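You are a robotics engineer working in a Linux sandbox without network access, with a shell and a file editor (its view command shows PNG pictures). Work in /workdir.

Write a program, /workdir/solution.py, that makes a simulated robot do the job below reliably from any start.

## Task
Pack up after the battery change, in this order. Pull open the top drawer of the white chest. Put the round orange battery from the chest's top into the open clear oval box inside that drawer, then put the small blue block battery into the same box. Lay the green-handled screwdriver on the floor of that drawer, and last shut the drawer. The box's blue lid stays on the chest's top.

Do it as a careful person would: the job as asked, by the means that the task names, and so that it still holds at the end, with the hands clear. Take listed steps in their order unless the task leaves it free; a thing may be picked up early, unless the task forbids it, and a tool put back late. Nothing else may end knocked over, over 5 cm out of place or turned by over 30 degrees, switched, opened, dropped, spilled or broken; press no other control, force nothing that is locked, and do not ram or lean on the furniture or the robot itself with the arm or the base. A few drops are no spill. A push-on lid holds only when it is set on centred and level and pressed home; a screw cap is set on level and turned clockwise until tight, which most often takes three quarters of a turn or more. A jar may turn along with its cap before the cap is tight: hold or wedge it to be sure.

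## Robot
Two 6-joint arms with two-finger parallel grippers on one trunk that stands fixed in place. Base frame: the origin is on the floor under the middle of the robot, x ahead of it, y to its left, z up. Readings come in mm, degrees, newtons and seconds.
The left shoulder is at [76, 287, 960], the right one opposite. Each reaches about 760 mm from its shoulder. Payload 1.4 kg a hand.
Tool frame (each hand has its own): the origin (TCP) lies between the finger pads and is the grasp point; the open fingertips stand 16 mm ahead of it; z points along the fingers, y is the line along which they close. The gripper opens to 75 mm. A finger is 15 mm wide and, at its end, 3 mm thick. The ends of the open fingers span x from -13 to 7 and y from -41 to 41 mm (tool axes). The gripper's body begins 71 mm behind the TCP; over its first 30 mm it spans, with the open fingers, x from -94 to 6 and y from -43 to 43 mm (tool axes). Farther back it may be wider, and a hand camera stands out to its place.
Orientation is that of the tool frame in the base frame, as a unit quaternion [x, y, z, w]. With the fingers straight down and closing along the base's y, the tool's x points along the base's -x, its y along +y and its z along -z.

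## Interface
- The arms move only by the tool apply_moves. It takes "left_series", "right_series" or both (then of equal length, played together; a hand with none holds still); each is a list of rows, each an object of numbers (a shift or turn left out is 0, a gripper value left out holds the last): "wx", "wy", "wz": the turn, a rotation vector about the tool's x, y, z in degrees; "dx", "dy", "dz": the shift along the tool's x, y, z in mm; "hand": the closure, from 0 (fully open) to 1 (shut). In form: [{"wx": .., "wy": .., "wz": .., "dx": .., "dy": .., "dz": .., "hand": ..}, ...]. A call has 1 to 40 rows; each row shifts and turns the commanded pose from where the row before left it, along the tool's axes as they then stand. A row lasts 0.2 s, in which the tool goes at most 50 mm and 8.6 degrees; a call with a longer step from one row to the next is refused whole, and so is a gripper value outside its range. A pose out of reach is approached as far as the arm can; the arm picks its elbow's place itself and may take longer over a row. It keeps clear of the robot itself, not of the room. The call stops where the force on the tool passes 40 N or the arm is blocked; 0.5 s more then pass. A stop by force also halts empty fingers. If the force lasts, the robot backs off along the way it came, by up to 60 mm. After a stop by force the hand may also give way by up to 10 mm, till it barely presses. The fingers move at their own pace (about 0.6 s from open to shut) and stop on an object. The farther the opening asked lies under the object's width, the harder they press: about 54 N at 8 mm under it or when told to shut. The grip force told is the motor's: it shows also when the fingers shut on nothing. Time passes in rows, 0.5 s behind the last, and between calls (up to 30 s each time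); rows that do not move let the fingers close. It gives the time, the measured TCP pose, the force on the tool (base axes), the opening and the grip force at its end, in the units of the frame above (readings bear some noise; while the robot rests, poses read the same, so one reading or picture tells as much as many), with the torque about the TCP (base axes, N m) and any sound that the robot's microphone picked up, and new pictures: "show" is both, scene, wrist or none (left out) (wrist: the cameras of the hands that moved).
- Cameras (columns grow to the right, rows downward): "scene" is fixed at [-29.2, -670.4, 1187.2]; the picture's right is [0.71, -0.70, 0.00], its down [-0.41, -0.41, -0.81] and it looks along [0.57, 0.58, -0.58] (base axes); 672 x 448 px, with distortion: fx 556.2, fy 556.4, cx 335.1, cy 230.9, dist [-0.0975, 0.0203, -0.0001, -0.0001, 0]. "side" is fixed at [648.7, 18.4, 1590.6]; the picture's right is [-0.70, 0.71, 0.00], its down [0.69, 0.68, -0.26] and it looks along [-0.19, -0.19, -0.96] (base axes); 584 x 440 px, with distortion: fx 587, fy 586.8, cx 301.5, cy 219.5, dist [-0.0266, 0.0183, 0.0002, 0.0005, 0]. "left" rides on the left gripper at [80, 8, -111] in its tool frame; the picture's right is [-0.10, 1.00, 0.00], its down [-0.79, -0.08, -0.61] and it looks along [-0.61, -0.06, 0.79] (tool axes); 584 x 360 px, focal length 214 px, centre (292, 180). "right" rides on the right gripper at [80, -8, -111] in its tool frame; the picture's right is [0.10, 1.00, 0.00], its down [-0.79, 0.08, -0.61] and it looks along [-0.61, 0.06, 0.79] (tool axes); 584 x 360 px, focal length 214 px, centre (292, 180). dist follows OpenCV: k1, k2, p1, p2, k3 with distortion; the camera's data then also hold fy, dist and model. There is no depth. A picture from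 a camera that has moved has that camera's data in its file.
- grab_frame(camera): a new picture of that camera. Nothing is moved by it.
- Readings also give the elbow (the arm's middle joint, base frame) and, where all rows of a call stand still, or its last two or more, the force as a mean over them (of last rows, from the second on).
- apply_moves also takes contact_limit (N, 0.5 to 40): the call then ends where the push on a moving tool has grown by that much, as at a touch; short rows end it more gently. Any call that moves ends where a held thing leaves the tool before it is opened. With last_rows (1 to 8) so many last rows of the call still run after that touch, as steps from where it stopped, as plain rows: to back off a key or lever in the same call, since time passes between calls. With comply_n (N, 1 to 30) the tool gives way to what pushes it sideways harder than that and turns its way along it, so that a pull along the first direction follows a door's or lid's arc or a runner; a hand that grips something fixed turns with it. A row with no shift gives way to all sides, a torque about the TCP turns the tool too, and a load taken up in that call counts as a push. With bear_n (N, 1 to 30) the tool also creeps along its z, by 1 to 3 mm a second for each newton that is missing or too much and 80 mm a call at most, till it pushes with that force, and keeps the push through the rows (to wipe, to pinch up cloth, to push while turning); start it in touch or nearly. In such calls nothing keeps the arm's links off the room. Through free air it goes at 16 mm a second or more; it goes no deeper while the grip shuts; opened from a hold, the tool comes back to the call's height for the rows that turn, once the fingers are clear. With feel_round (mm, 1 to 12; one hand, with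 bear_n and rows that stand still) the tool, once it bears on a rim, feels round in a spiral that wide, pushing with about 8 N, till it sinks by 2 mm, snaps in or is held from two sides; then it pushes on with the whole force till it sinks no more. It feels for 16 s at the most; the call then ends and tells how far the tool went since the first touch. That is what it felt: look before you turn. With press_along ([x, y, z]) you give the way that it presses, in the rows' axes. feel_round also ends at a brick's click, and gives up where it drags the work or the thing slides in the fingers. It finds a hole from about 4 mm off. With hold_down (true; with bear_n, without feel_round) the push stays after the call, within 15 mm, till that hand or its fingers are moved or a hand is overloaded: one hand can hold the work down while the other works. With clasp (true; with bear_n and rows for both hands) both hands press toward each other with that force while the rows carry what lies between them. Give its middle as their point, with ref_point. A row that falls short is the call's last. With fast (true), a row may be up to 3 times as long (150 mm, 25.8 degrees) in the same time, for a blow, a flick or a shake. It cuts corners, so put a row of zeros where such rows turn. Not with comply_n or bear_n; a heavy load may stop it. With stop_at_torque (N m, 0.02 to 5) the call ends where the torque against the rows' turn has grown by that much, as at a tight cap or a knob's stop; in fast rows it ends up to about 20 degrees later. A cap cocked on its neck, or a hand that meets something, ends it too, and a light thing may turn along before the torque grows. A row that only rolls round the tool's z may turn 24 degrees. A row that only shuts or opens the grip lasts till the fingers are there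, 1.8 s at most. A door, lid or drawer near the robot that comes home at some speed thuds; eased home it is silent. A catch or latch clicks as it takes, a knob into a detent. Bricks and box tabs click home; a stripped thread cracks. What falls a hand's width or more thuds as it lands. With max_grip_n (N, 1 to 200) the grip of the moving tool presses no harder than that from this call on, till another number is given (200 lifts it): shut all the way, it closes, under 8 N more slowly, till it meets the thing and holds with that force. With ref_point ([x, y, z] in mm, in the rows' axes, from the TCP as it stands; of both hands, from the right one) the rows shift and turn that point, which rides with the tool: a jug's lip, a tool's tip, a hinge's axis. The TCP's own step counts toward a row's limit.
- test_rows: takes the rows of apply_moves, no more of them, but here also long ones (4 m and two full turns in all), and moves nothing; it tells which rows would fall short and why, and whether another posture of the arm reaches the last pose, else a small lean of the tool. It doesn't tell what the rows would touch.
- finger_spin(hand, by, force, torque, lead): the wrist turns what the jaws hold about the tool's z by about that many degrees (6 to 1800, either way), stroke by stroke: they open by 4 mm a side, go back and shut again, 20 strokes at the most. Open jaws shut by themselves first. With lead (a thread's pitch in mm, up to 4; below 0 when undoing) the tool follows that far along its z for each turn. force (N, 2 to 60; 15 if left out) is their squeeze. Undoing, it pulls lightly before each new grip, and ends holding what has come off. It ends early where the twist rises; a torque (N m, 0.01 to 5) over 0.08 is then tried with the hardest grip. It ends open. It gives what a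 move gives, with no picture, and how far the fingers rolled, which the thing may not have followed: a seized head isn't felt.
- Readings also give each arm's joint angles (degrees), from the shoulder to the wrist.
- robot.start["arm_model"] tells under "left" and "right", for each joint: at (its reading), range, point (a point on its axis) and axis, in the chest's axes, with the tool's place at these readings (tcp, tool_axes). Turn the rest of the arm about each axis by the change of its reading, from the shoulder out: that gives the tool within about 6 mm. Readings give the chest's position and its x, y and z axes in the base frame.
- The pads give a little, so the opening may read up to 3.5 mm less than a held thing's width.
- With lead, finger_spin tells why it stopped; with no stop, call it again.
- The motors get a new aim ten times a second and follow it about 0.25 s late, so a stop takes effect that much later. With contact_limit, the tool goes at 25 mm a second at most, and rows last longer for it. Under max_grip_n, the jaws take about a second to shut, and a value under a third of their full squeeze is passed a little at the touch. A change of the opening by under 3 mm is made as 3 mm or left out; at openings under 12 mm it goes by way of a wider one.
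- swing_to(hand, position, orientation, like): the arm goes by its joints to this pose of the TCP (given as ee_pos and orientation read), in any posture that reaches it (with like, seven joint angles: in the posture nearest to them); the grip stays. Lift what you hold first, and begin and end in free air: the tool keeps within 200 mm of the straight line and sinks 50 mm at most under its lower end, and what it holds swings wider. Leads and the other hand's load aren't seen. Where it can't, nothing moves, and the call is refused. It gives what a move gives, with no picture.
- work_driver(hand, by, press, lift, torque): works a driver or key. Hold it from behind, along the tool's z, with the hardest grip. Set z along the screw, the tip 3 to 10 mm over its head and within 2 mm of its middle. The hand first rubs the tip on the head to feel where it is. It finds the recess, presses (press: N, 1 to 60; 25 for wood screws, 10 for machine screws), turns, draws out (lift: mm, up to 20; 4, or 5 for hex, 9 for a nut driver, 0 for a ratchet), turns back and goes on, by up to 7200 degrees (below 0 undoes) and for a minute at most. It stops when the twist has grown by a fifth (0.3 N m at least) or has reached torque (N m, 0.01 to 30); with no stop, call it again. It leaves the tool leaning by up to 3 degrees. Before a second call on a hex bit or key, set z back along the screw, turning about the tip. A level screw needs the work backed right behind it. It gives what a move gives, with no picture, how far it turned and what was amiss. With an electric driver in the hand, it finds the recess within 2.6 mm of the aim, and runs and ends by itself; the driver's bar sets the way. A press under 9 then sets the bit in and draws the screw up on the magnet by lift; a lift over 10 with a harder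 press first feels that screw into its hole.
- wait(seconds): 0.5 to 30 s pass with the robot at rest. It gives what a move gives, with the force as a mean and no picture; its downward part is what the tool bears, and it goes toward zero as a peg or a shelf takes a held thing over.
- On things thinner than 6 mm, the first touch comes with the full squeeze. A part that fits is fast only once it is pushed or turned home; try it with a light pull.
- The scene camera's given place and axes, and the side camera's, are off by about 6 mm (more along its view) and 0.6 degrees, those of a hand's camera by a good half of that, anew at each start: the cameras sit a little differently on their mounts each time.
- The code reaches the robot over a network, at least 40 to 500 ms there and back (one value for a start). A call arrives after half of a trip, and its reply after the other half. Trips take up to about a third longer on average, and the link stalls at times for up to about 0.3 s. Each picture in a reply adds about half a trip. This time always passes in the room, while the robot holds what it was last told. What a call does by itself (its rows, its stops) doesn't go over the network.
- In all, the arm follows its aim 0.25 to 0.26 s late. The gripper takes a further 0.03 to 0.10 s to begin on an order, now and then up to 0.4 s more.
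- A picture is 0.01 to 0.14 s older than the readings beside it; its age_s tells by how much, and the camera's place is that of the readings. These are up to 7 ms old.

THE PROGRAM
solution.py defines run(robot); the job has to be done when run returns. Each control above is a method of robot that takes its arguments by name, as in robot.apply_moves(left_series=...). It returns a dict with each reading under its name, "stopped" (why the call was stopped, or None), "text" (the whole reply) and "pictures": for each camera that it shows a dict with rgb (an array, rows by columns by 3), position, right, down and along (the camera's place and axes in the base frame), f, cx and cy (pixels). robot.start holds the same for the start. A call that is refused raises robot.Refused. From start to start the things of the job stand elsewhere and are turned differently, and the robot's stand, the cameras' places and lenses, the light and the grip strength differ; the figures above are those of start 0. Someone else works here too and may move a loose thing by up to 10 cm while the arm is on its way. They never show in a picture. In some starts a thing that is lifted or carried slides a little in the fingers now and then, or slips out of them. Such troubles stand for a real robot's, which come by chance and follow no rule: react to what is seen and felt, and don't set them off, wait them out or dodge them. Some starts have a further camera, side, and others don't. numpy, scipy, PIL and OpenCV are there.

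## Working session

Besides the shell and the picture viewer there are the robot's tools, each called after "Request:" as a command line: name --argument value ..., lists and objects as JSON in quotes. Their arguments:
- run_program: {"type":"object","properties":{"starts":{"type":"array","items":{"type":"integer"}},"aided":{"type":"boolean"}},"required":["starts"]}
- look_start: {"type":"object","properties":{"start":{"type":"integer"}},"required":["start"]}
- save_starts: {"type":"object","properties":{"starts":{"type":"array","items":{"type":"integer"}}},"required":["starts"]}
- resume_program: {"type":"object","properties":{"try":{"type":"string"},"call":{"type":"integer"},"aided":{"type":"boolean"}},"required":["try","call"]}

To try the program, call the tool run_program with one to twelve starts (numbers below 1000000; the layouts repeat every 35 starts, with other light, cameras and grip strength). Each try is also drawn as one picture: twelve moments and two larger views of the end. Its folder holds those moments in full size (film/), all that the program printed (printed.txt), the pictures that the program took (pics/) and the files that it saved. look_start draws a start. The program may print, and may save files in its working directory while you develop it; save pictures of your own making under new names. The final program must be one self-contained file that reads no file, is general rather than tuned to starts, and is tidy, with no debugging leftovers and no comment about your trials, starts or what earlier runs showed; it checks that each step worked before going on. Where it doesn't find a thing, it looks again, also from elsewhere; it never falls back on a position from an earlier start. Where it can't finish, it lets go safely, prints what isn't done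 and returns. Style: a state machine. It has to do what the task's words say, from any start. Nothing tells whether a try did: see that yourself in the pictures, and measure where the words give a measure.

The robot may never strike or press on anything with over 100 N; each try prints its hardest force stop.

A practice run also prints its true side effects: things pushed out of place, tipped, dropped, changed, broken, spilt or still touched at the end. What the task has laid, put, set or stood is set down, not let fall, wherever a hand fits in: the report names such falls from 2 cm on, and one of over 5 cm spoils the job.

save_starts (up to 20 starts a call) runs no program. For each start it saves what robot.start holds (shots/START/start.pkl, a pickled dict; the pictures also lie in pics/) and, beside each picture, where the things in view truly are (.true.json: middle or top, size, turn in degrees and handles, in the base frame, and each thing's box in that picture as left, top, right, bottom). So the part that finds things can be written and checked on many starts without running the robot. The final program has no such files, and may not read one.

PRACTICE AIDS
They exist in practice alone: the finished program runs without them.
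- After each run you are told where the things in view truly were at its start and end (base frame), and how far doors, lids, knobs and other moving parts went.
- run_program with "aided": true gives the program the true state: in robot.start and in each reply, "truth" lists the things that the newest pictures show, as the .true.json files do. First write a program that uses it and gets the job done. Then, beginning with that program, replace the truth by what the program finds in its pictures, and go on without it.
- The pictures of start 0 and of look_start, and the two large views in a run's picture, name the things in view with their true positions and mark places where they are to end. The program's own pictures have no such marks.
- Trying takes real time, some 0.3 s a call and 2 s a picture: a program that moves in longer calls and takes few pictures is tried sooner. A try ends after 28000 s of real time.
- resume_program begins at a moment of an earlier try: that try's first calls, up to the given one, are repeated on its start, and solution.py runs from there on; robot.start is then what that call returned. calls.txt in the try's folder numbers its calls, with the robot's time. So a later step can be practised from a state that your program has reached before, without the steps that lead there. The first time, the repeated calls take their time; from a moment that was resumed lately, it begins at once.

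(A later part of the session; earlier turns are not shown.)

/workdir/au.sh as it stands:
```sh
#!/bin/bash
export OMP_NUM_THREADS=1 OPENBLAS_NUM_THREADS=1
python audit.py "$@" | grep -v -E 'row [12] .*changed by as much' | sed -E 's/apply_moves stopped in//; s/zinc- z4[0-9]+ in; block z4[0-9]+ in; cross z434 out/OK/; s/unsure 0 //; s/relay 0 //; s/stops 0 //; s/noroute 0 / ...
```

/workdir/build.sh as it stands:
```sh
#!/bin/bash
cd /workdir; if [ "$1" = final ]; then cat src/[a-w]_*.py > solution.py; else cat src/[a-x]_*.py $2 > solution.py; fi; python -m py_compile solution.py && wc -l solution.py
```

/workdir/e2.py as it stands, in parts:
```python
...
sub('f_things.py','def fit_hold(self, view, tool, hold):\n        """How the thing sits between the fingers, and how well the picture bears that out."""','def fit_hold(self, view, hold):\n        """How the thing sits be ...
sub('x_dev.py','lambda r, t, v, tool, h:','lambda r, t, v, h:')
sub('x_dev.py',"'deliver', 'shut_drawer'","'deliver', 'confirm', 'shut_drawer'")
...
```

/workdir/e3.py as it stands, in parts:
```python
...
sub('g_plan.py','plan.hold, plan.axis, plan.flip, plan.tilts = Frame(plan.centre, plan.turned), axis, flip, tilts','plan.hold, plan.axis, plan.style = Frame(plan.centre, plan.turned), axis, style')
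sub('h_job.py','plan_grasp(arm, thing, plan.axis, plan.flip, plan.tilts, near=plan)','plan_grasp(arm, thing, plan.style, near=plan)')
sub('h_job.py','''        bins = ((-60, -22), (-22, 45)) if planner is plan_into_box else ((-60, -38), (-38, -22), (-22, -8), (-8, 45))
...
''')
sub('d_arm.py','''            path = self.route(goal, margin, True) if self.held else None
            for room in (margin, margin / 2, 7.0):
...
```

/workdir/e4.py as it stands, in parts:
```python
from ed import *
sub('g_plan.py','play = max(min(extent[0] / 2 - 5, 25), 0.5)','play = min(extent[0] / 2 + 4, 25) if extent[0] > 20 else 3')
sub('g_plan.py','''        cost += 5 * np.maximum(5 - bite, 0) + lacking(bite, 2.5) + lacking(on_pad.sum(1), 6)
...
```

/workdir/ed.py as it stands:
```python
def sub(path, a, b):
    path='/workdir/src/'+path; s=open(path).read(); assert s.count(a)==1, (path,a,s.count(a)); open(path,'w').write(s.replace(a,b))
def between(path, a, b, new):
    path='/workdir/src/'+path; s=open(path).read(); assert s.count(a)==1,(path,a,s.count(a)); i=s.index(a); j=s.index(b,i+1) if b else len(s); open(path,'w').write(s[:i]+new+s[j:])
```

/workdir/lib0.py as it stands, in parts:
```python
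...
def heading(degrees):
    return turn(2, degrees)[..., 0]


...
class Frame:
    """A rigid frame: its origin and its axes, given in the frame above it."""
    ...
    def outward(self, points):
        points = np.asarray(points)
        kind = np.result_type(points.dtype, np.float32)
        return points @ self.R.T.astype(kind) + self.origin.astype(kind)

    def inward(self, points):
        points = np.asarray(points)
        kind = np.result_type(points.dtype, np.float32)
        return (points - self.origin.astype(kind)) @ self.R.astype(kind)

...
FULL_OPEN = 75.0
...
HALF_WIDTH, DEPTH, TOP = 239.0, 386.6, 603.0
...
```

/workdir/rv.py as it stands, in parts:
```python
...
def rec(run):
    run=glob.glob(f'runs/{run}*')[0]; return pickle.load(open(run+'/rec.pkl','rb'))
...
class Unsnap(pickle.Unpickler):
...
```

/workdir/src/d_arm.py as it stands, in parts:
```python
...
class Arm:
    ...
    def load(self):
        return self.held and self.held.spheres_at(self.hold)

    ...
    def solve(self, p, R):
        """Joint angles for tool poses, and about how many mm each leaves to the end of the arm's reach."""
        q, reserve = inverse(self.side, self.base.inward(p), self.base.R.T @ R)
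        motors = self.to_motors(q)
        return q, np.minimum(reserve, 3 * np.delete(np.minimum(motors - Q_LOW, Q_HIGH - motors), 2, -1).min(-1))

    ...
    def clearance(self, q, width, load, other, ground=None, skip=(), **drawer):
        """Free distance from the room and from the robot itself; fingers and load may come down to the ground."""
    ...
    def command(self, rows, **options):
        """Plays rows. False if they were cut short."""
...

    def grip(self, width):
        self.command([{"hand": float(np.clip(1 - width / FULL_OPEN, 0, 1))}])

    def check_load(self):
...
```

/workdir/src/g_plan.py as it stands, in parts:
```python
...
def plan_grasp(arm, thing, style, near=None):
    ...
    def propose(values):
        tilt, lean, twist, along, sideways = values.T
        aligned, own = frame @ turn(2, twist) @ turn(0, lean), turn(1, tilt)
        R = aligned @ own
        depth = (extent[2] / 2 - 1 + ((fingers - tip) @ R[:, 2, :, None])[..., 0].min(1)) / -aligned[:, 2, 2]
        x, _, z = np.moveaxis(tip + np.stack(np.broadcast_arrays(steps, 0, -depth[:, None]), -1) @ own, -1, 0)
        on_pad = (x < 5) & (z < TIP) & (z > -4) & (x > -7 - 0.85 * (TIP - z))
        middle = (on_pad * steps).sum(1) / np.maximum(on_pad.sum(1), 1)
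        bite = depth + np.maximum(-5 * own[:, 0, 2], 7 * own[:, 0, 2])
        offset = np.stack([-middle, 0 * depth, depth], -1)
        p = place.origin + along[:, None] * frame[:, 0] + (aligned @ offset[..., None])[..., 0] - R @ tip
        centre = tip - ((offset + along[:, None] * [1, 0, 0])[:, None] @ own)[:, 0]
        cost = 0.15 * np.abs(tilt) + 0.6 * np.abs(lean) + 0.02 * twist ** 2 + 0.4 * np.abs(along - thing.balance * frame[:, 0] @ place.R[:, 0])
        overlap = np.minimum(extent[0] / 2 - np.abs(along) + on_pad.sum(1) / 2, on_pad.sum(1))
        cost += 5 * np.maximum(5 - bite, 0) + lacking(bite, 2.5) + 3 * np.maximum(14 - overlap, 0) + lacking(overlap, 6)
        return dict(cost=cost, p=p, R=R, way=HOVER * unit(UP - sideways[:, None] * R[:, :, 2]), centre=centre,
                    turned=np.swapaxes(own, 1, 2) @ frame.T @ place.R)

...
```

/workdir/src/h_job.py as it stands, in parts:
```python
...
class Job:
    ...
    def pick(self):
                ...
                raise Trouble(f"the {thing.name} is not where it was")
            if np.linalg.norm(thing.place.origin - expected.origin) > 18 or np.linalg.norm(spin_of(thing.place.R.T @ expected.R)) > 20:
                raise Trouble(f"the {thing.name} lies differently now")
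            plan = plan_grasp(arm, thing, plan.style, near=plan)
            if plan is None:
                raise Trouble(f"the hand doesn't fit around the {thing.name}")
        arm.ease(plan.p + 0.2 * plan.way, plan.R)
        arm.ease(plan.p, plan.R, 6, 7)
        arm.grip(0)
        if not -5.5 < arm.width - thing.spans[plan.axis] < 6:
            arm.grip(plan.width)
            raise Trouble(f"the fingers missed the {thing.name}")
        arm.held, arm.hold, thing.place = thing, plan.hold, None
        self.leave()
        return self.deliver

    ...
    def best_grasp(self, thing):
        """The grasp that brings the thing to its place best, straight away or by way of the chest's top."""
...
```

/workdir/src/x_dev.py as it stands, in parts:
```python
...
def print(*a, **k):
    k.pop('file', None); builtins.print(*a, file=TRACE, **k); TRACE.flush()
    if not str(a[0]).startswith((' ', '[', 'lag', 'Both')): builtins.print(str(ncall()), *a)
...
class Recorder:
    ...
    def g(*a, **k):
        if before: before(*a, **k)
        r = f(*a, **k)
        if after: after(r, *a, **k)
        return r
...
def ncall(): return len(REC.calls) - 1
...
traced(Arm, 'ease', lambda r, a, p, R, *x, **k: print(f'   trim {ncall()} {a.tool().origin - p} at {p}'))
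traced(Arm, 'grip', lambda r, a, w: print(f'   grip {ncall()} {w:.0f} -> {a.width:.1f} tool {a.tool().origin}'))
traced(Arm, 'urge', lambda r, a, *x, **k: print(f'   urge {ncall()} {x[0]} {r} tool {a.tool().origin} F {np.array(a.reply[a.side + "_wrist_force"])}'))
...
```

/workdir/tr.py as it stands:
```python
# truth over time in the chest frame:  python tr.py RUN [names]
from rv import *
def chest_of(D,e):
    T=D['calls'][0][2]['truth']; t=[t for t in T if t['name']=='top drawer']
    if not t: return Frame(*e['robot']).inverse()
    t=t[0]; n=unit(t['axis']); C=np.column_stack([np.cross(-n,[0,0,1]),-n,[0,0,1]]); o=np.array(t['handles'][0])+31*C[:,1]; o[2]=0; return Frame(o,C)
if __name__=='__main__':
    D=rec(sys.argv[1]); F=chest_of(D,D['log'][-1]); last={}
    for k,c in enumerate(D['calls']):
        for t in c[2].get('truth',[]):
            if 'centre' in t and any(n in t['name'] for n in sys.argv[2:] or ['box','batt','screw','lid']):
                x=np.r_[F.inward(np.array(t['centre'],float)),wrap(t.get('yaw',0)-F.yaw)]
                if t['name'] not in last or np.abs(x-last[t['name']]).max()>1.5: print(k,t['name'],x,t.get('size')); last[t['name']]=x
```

```bash
cd /workdir && export OMP_NUM_THREADS=1 OPENBLAS_NUM_THREADS=1; python - <<'E'
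from ed import *
f='g_plan.py'
sub(f,'''        offset = np.stack([-middle, 0 * depth, depth], -1)
''','''        cos, sin = heading(twist).T[:2]
        pad, body = on_pad.sum(1) / 2 / cos, extent[0] / 2 - extent[1] / 2 * np.abs(sin / cos)
        first, last = np.maximum(-pad, -along - body), np.minimum(pad, body - along)     # the stretch between the pads
        overlap = (last - first) * cos
        offset = np.stack([-middle, -0.7 * (first + last) * sin, depth], -1)
''')
sub(f,'''        overlap = np.minimum(extent[0] / 2 - np.abs(along) + on_pad.sum(1) / 2, on_pad.sum(1))
''','')
sub(f,'centre = tip - ((offset + along[:, None] * [1, 0, 0])[:, None] @ own)[:, 0]','centre = tip - (np.stack([along - middle, 0 * depth, depth], -1)[:, None] @ own)[:, 0]')
f='d_arm.py'
sub(f,'''    def grip(self, width):
        self.command([{"hand": float(np.clip(1 - width / FULL_OPEN, 0, 1))}])
''','''    def grip(self, *widths):
        self.command([{"hand": float(np.clip(1 - width / FULL_OPEN, 0, 1))} for width in widths])
''')
sub('h_job.py','''        arm.grip(0)
        if not -5.5 <''','''        arm.grip(*np.arange(plan.width - 3.5, thing.spans[plan.axis] - 1, -3.5), 0)
        if not -5.5 <''')
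sub('x_dev.py',"lambda r, a, w: print(f'   grip {ncall()} {w:.0f}","lambda r, a, *w: print(f'   grip {ncall()} {w[-1]:.0f}")
E
cat > t39.py <<'E'
from tr import *
for run in sys.argv[1:]:
    D=rec(run); S=[s for s in D['snaps'] if s[1]=='pick'][0]; J=Unsnap(io.BytesIO(S[2])).load(); t=J.todo[0]
    for a in J.arms.values(): a.knocks=0
    t0=time.time(); g=J.best_grasp(t)
    if g is None: print(run,None); continue
    T=Frame(g.p,g.R); ends=T.inward(t.place.outward([[-20.5,0,0],[20.5,0,0]]))
    q,res=g.arm.solve(g.p,g.R)
    print(run,g.arm.side,f'cost {g.cost:.0f} total {g.total:.0f}',g.values,'axis',g.axis,'w',g.width,'ends',*ends,f'reserve {res:.1f} room',g.arm.clearance(q[None],g.width,None,g.arm.other.rest,ground=TOP,skip=[t])[0],f'{time.time()-t0:.0f}s')
E
(python t39.py 022_start111 016_start6 022_start134 016_start29 022_start107 > o0.txt & python t39.py 016_start22 022_start127 022_start112 022_start125 017_start24 > o1.txt; wait); cat o0.txt o1.txt
```

```text
022_start111 right cost 71 total 134 [-70.6  -1.9 -46.2   4.4   1.7] axis 1 w 70.2 ends [ 6.3 13.1 -1.6] [ -4.1 -16.5  24.9] reserve 4.4 room [12.6] 6s
016_start6 right cost 65 total 131 [-70.   -1.9 -45.5   4.7   0.8] axis 1 w 70.2 ends [ 6.4 12.7 -1.4] [ -4.3 -16.5  25.2] reserve 7.1 room [12.8] 5s
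022_start134 right cost 59 total 101 [-51.9   1.7   4.1  14.7   0.5] axis 1 w 70.2 ends [ 5.2 -0.5  7. ] [-20.2   2.5  39.1] reserve 1.6 room [4.7] 8s
016_start29 right cost 40 total 83 [-50.6   0.3   7.5  12.5   1.4] axis 1 w 38.2 ends [ 5.9 -1.   4.7] [-19.9   4.3  36.1] reserve 3.3 room [7.4] 9s
022_start107 left cost 16 total 35 [-67.1  -2.2 -11.1   4.5   2. ] axis 1 w 38.2 ends [ 8.1  3.1 -5.2] [-7.8 -4.8 31.7] reserve 12.0 room [29.] 6s
016_start22 right cost 39 total 67 [-49.1  -0.7 -16.   11.5   0.4] axis 1 w 70.2 ends [6.5 2.5 4.9] [-19.4  -8.8  34.7] reserve 3.0 room [11.6] 13s
022_start127 right cost 42 total 71 [-49.9  -0.  -16.7  10.9   1.2] axis 1 w 70.2 ends [6.7 2.7 3.8] [-18.6  -9.   33.8] reserve 2.6 room [9.2] 9s
022_start112 left cost 40 total 66 [-70.7   3.4  18.2  11.9   1.6] axis 1 w 38.2 ends [ 5.1 -3.1  1.1] [-8.5  9.6 37.7] reserve 4.1 room [29.] 8s
022_start125 right cost 22 total 74 [-67.4  -3.6 -21.7   0.7   0.3] axis 1 w 38.2 ends [ 9.6  7.3 -7. ] [-5.9 -7.8 27.9] reserve 12.0 room [29.] 6s
017_start24 right cost 21 total 59 [-48.9  -1.3 -22.   -0.3   1.4] axis 1 w 38.2 ends [13.7  7.8 -3. ] [-11.5  -7.6  25.4] reserve 12.0 room [12.5] 8s
```

```bash
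cd /workdir && export OMP_NUM_THREADS=1 OPENBLAS_NUM_THREADS=1; ./build.sh
```

```text
2079 solution.py
```

Request:
run_program --starts '[111,146,181,216,169,162]' --aided true

```text
start 111: the program ran to its end; ended at 721 s after 266 calls; force stops 1, the hardest at 40 N; side effects: none; picture: runs/023_start111/film.png
truly, at the start (base frame, mm): top drawer middle [698.0, -144.0, 464.0], slid to 0.0 (shut 0.0, open 300.0); zinc-carbon battery middle [706.0, -52.0, 610.0], turned -45.0 degrees; block battery middle [563.0, -144.0, 612.0], turned -45.0 degrees; cross-head screwdriver middle [592.0, -307.0, 612.0], turned -84.0 degrees
truly, at the end (base frame, mm): top drawer middle [698.0, -144.0, 464.0], slid to 0.0 (shut 0.0, open 300.0)
truly, parts that move: top drawer slides from 0 (shut) to 300 (open) mm: 0 at the start, 0 to 294 on the way, 0 at the end; drawer lock turns from 0 (shut) to 90 (open) degrees: -0 at the start, -0 to -0 on the way, -0 at the end; middle drawer slides from 0 (shut) to 300 (open) mm: 0 at the start, 0 to 0 on the way, 0 at the end; bottom drawer slides from 0 (shut) to 300 (open) mm: 0 at the start, 0 to 0 on the way, 0 at the end; locking bar slides from 0 (shut) to 4 (open) mm: -0 at the start, -0 to -0 on the way, -0 at the end

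start 146: the program ran to its end; ended at 599 s after 210 calls; force stops 0; side effects: none; picture: runs/023_start146/film.png
truly, at the start (base frame, mm): top drawer middle [698.0, -144.0, 464.0], slid to 0.0 (shut 0.0, open 300.0); zinc-carbon battery middle [706.0, -52.0, 610.0], turned -45.0 degrees; block battery middle [563.0, -144.0, 612.0], turned -45.0 degrees; cross-head screwdriver middle [592.0, -307.0, 612.0], turned -84.0 degrees
truly, at the end (base frame, mm): top drawer middle [698.0, -144.0, 464.0], slid to 0.2 (shut 0.0, open 300.0)
truly, parts that move: top drawer slides from 0 (shut) to 300 (open) mm: 0 at the start, 0 to 289.4 on the way, 0.2 at the end; middle drawer slides from 0 (shut) to 300 (open) mm: 0 at the start, 0 to 0 on the way, 0 at the end; bottom drawer slides from 0 (shut) to 300 (open) mm: 0 at the start, 0 to 0 on the way, 0 at the end; drawer lock turns from 0 (shut) to 90 (open) degrees: -0 at the start, -0 to -0 on the way, -0 at the end; locking bar slides from 0 (shut) to 4 (open) mm: -0 at the start, -0 to -0 on the way, -0 at the end

start 181: the program ran to its end; ended at 506 s after 214 calls; force stops 0; side effects: none; picture: runs/023_start181/film.png
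truly, at the start (base frame, mm): top drawer middle [698.0, -144.0, 464.0], slid to 0.0 (shut 0.0, open 300.0); zinc-carbon battery middle [706.0, -52.0, 610.0], turned -45.0 degrees; block battery middle [563.0, -144.0, 612.0], turned -45.0 degrees; cross-head screwdriver middle [592.0, -307.0, 612.0], turned -84.0 degrees
truly, at the end (base frame, mm): top drawer middle [698.0, -144.0, 464.0], slid to -0.0 (shut 0.0, open 300.0)
truly, parts that move: top drawer slides from 0 (shut) to 300 (open) mm: 0 at the start, 0 to 294.3 on the way, -0 at the end; drawer lock turns from 0 (shut) to 90 (open) degrees: -0 at the start, -0 to -0 on the way, -0 at the end; middle drawer slides from 0 (shut) to 300 (open) mm: 0 at the start, 0 to 0 on the way, 0 at the end; bottom drawer slides from 0 (shut) to 300 (open) mm: 0 at the start, 0 to 0 on the way, 0 at the end; locking bar slides from 0 (shut) to 4 (open) mm: -0 at the start, -0 to -0 on the way, -0 at the end

start 216: the program ran to its end; ended at 501 s after 173 calls; force stops 0; side effects: none; picture: runs/023_start216/film.png
truly, at the start (base frame, mm): top drawer middle [698.0, -144.0, 464.0], slid to 0.0 (shut 0.0, open 300.0); zinc-carbon battery middle [706.0, -52.0, 610.0], turned -45.0 degrees; block battery middle [563.0, -144.0, 612.0], turned -45.0 degrees; cross-head screwdriver middle [592.0, -307.0, 612.0], turned -84.0 degrees
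truly, at the end (base frame, mm): top drawer middle [698.0, -144.0, 464.0], slid to 0.1 (shut 0.0, open 300.0)
truly, parts that move: top drawer slides from 0 (shut) to 300 (open) mm: 0 at the start, 0 to 291.9 on the way, 0.1 at the end; middle drawer slides from 0 (shut) to 300 (open) mm: 0 at the start, 0 to 0 on the way, 0 at the end; bottom drawer slides from 0 (shut) to 300 (open) mm: 0 at the start, 0 to 0 on the way, 0 at the end; drawer lock turns from 0 (shut) to 90 (open) degrees: -0 at the start, -0 to -0 on the way, -0 at the end; locking bar slides from 0 (shut) to 4 (open) mm: -0 at the start, -0 to -0 on the way, -0 at the end

start 169: the program ran to its end; ended at 455 s after 176 calls; force stops 0; side effects: none; picture: runs/023_start169/film.png
truly, at the start (base frame, mm): top drawer middle [663.0, -179.0, 464.0], slid to 0.0 (shut 0.0, open 300.0); zinc-carbon battery middle [723.0, -64.0, 610.0], turned 30.0 degrees; block battery middle [527.0, -180.0, 612.0], turned -45.0 degrees; cross-head screwdriver middle [637.0, -301.0, 612.0], turned 59.0 degrees
truly, at the end (base frame, mm): top drawer middle [663.0, -179.0, 464.0], slid to 0.4 (shut 0.0, open 300.0)
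truly, parts that move: top drawer slides from 0 (shut) to 300 (open) mm: 0 at the start, 0 to 293.8 on the way, 0.4 at the end; drawer lock turns from 0 (shut) to 90 (open) degrees: -0 at the start, -0 to -0 on the way, -0 at the end; middle drawer slides from 0 (shut) to 300 (open) mm: 0 at the start, 0 to 0 on the way, 0 at the end; bottom drawer slides from 0 (shut) to 300 (open) mm: 0 at the start, 0 to 0 on the way, 0 at the end; locking bar slides from 0 (shut) to 4 (open) mm: -0 at the start, -0 to -0 on the way, -0 at the end

start 162: the program ran to its end; ended at 500 s after 171 calls; force stops 0; side effects: none; picture: runs/023_start162/film.png
truly, at the start (base frame, mm): top drawer middle [628.0, -144.0, 464.0], slid to 0.0 (shut 0.0, open 300.0); zinc-carbon battery middle [698.0, -40.0, 610.0], turned 177.0 degrees; block battery middle [492.0, -144.0, 612.0], turned -45.0 degrees; cross-head screwdriver middle [589.0, -241.0, 612.0], turned -18.0 degrees
truly, at the end (base frame, mm): top drawer middle [628.0, -144.0, 464.0], slid to 0.1 (shut 0.0, open 300.0)
truly, parts that move: top drawer slides from 0 (shut) to 300 (open) mm: 0 at the start, 0 to 295.1 on the way, 0.1 at the end; drawer lock turns from 0 (shut) to 90 (open) degrees: -0 at the start, -0 to -0 on the way, -0 at the end; middle drawer slides from 0 (shut) to 300 (open) mm: 0 at the start, 0 to 0 on the way, 0 at the end; bottom drawer slides from 0 (shut) to 300 (open) mm: 0 at the start, 0 to 0 on the way, 0 at the end; locking bar slides from 0 (shut) to 4 (open) mm: -0 at the start, -0 to -0 on the way, -0 at the end
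```

```bash
cd /workdir && ./au.sh 023; for r in runs/023*; do grep -m1 '^   grasp' $r/trace.txt | cut -c1-110;  sed -n '/pick orange/,$p' $r/trace.txt | grep -m1 -E 'grip [0-9]+ 0 ' ; done
```

```text
023_start111 DONE box[-96, 268, -74]; oval box moved 12/-6; OK; falls r94,r0,r0,l75,r1; trim max 4.1 n>3 1; noroute 3 stops 1 relay 1 cpu 119
      !! 258  row 4 (right hand): the force on the tool passed its limit at 40 N (the readings are from after the stop); the commanded
023_start146 DONE box[-96, 268, -74]; OK; falls r96,r0,l71,r1; trim max 3.0 n>3 0; noroute 5 cpu 117
023_start162 DONE box[-78, 190, -153]; OK; falls r50,r61,r0; trim max 5.5 n>3 3; noroute 2 stops 1 cpu 89
023_start169 DONE box[-112, 172, 102]; oval box moved 5/0; OK; falls r76,r85,r0; trim max 7.2 n>3 3; noroute 2 cpu 83
023_start181 DONE box[-95, 268, -74]; oval box moved 7/0; OK; falls r94,r101,r0; trim max 5.6 n>3 3; noroute 2 stops 2 cpu 87
023_start216 DONE box[-95, 267, -74]; oval box moved 8/-3; OK; falls r98,r104,r1; trim max 2.7 n>3 0; noroute 4 cpu 93
   grasp right cost 74 [-70.6  -2.  -45.4   4.8   1.3] p [-64.   69.4 614.9] fall 0 ('axis', 1, 'total', 142, 
   grip 78 0 -> 12.8 tool [-63.   72.  614.7]
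   grasp right cost 70 [-71.   -1.9 -45.8   5.4   0.8] p [-64.4  70.3 614.8] fall 0 ('axis', 1, 'total', 135, 
   grip 68 0 -> 12.7 tool [-65.4  70.8 614.9]
   grasp right cost 46 [-50.4  -0.2 -14.3  11.4   1.7] p [-112.1  109.8  617.5] fall 0 ('axis', 1, 'total', 73
   grip 62 0 -> 12.7 tool [-114.4  110.8  622.4]
   grasp right cost 48 [-51.4   0.3   6.9  12.6   1.9] p [-100.1   96.9  617.4] fall 0 ('axis', 1, 'total', 91
   grip 59 0 -> 12.9 tool [-104.6   97.4  618.9]
   grasp right cost 69 [-69.9  -2.  -44.9   4.9   1.1] p [-63.5  69.7 615.1] fall 0 ('axis', 1, 'total', 133, 
   grip 73 0 -> 12.9 tool [-64.   70.1 614.4]
   grasp right cost 77 [-71.1  -2.1 -45.8   4.3   1. ] p [-63.4  70.1 614.9] fall 0 ('axis', 1, 'total', 147, 
   grip 66 0 -> 13.0 tool [-63.2  73.2 614.8]
```

```bash
cd /workdir && ls && cat build.sh && wc -l src/*.py && grep -n "support" src/*.py
```

```text
__pycache__
aims.py
au.sh
audit.py
build.sh
cache.py
cam.py
data.pkl
data2.pkl
dev.py
dl.py
e1.py
e2.py
e3.py
e4.py
ed.py
fit2.py
fit3.py
fit4.py
fit5.py
fit6.py
fit7.py
fitb.py
fitb2.py
fitf.py
fitm.py
hv.py
kin.py
lay.py
lib0.py
lib1.py
mkd.py
mkd2.py
mont.py
near.py
o0.txt
o1.txt
old
pics
reach.py
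reg.pkl
regall.py
rp.py
runs
rv.py
shots
solution.py
src
start0
summ.py
t1.py
t10.py
t11.py
t12.py
t13.py
t14.py
t15.py
t16.py
t17.py
t18.py
t19.py
t2.py
t20.py
t21.py
t22.py
t23.py
t24.py
t25.py
t26.py
t27.py
t28.py
t29.py
t3.py
t30.py
t31.py
t32.py
t33.py
t34.py
t35.py
t36.pkl
t36.py
t37.py
t38.py
t39.py
t4.py
t5.py
t6.py
t7.py
t8.py
t9.py
tr.py
v
views.pkl
vote.py
vote2.py
vote3.py
vw.py
#!/bin/bash
cd /workdir; if [ "$1" = final ]; then cat src/[a-w]_*.py > solution.py; else cat src/[a-x]_*.py $2 > solution.py; fi; python -m py_compile solution.py && wc -l solution.py
   239 src/a_kin.py
    97 src/b_world.py
   307 src/c_view.py
   292 src/d_arm.py
   132 src/e_eyes.py
   280 src/f_things.py
   244 src/g_plan.py
   409 src/h_job.py
    79 src/x_dev.py
  2079 total
src/c_view.py:151:    """Weighted fit of a change to the edges nearest to it; gives it with its information and support."""
src/c_view.py:159:    support = (scores * np.exp(-0.5 * ((found - (J @ change)[:, None]) / 1.2) ** 2)).max(1)
src/c_view.py:160:    return change, information, support
src/c_view.py:231:            step, information, support = settle(none, *near[:3], prior, -change, blurs)
src/c_view.py:233:        return change, information, support
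src/e_eyes.py:45:            step, information, support = settle(np.zeros(6), J, *find_edges(view, pixels, normals, DARK, reach), prior, -change, blurs)
src/e_eyes.py:47:        if support.mean() > 0.45:
src/e_eyes.py:79:                change, _, support = register(view, world, np.array([0, DEPTH / 2, TOP]), spread)
src/e_eyes.py:80:                merit, count = merit + (support - 0.35).sum(), count + len(support)
src/e_eyes.py:81:                bases += [guess.inverse().nudged(change, np.array([0, DEPTH / 2, TOP])).inverse()] * int(support.sum())
src/e_eyes.py:111:            change, information, support = register(view, world, pivot, scope)
src/e_eyes.py:112:            if best is None or support.mean() - extra > best[0]:
src/e_eyes.py:113:                best = support.mean() - extra, covariance, spread, (information + np.linalg.inv(scope)) @ change, information, support
src/e_eyes.py:114:            if support.mean() > 0.55:
src/e_eyes.py:116:        _, covariance, spread, evidence, information, support = best
src/e_eyes.py:117:        view.support = support.mean()
src/e_eyes.py:118:        view.sure = support.mean() > 0.42 and support.sum() > 15
src/x_dev.py:54:    print(f'   look {ncall()} {name} {"sure" if v.sure else "UNSURE"} {getattr(v,"support",0):.2f} open {W.opening:.1f}', f'doubt {a.doubt():.1f}' if a else '', *[f'{t.name[:6]} {t.place.origin} {t.place.yaw:.0f} ±{t.doubt:.1f};' for t in v.things if t.name != 'blue lid'])
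```

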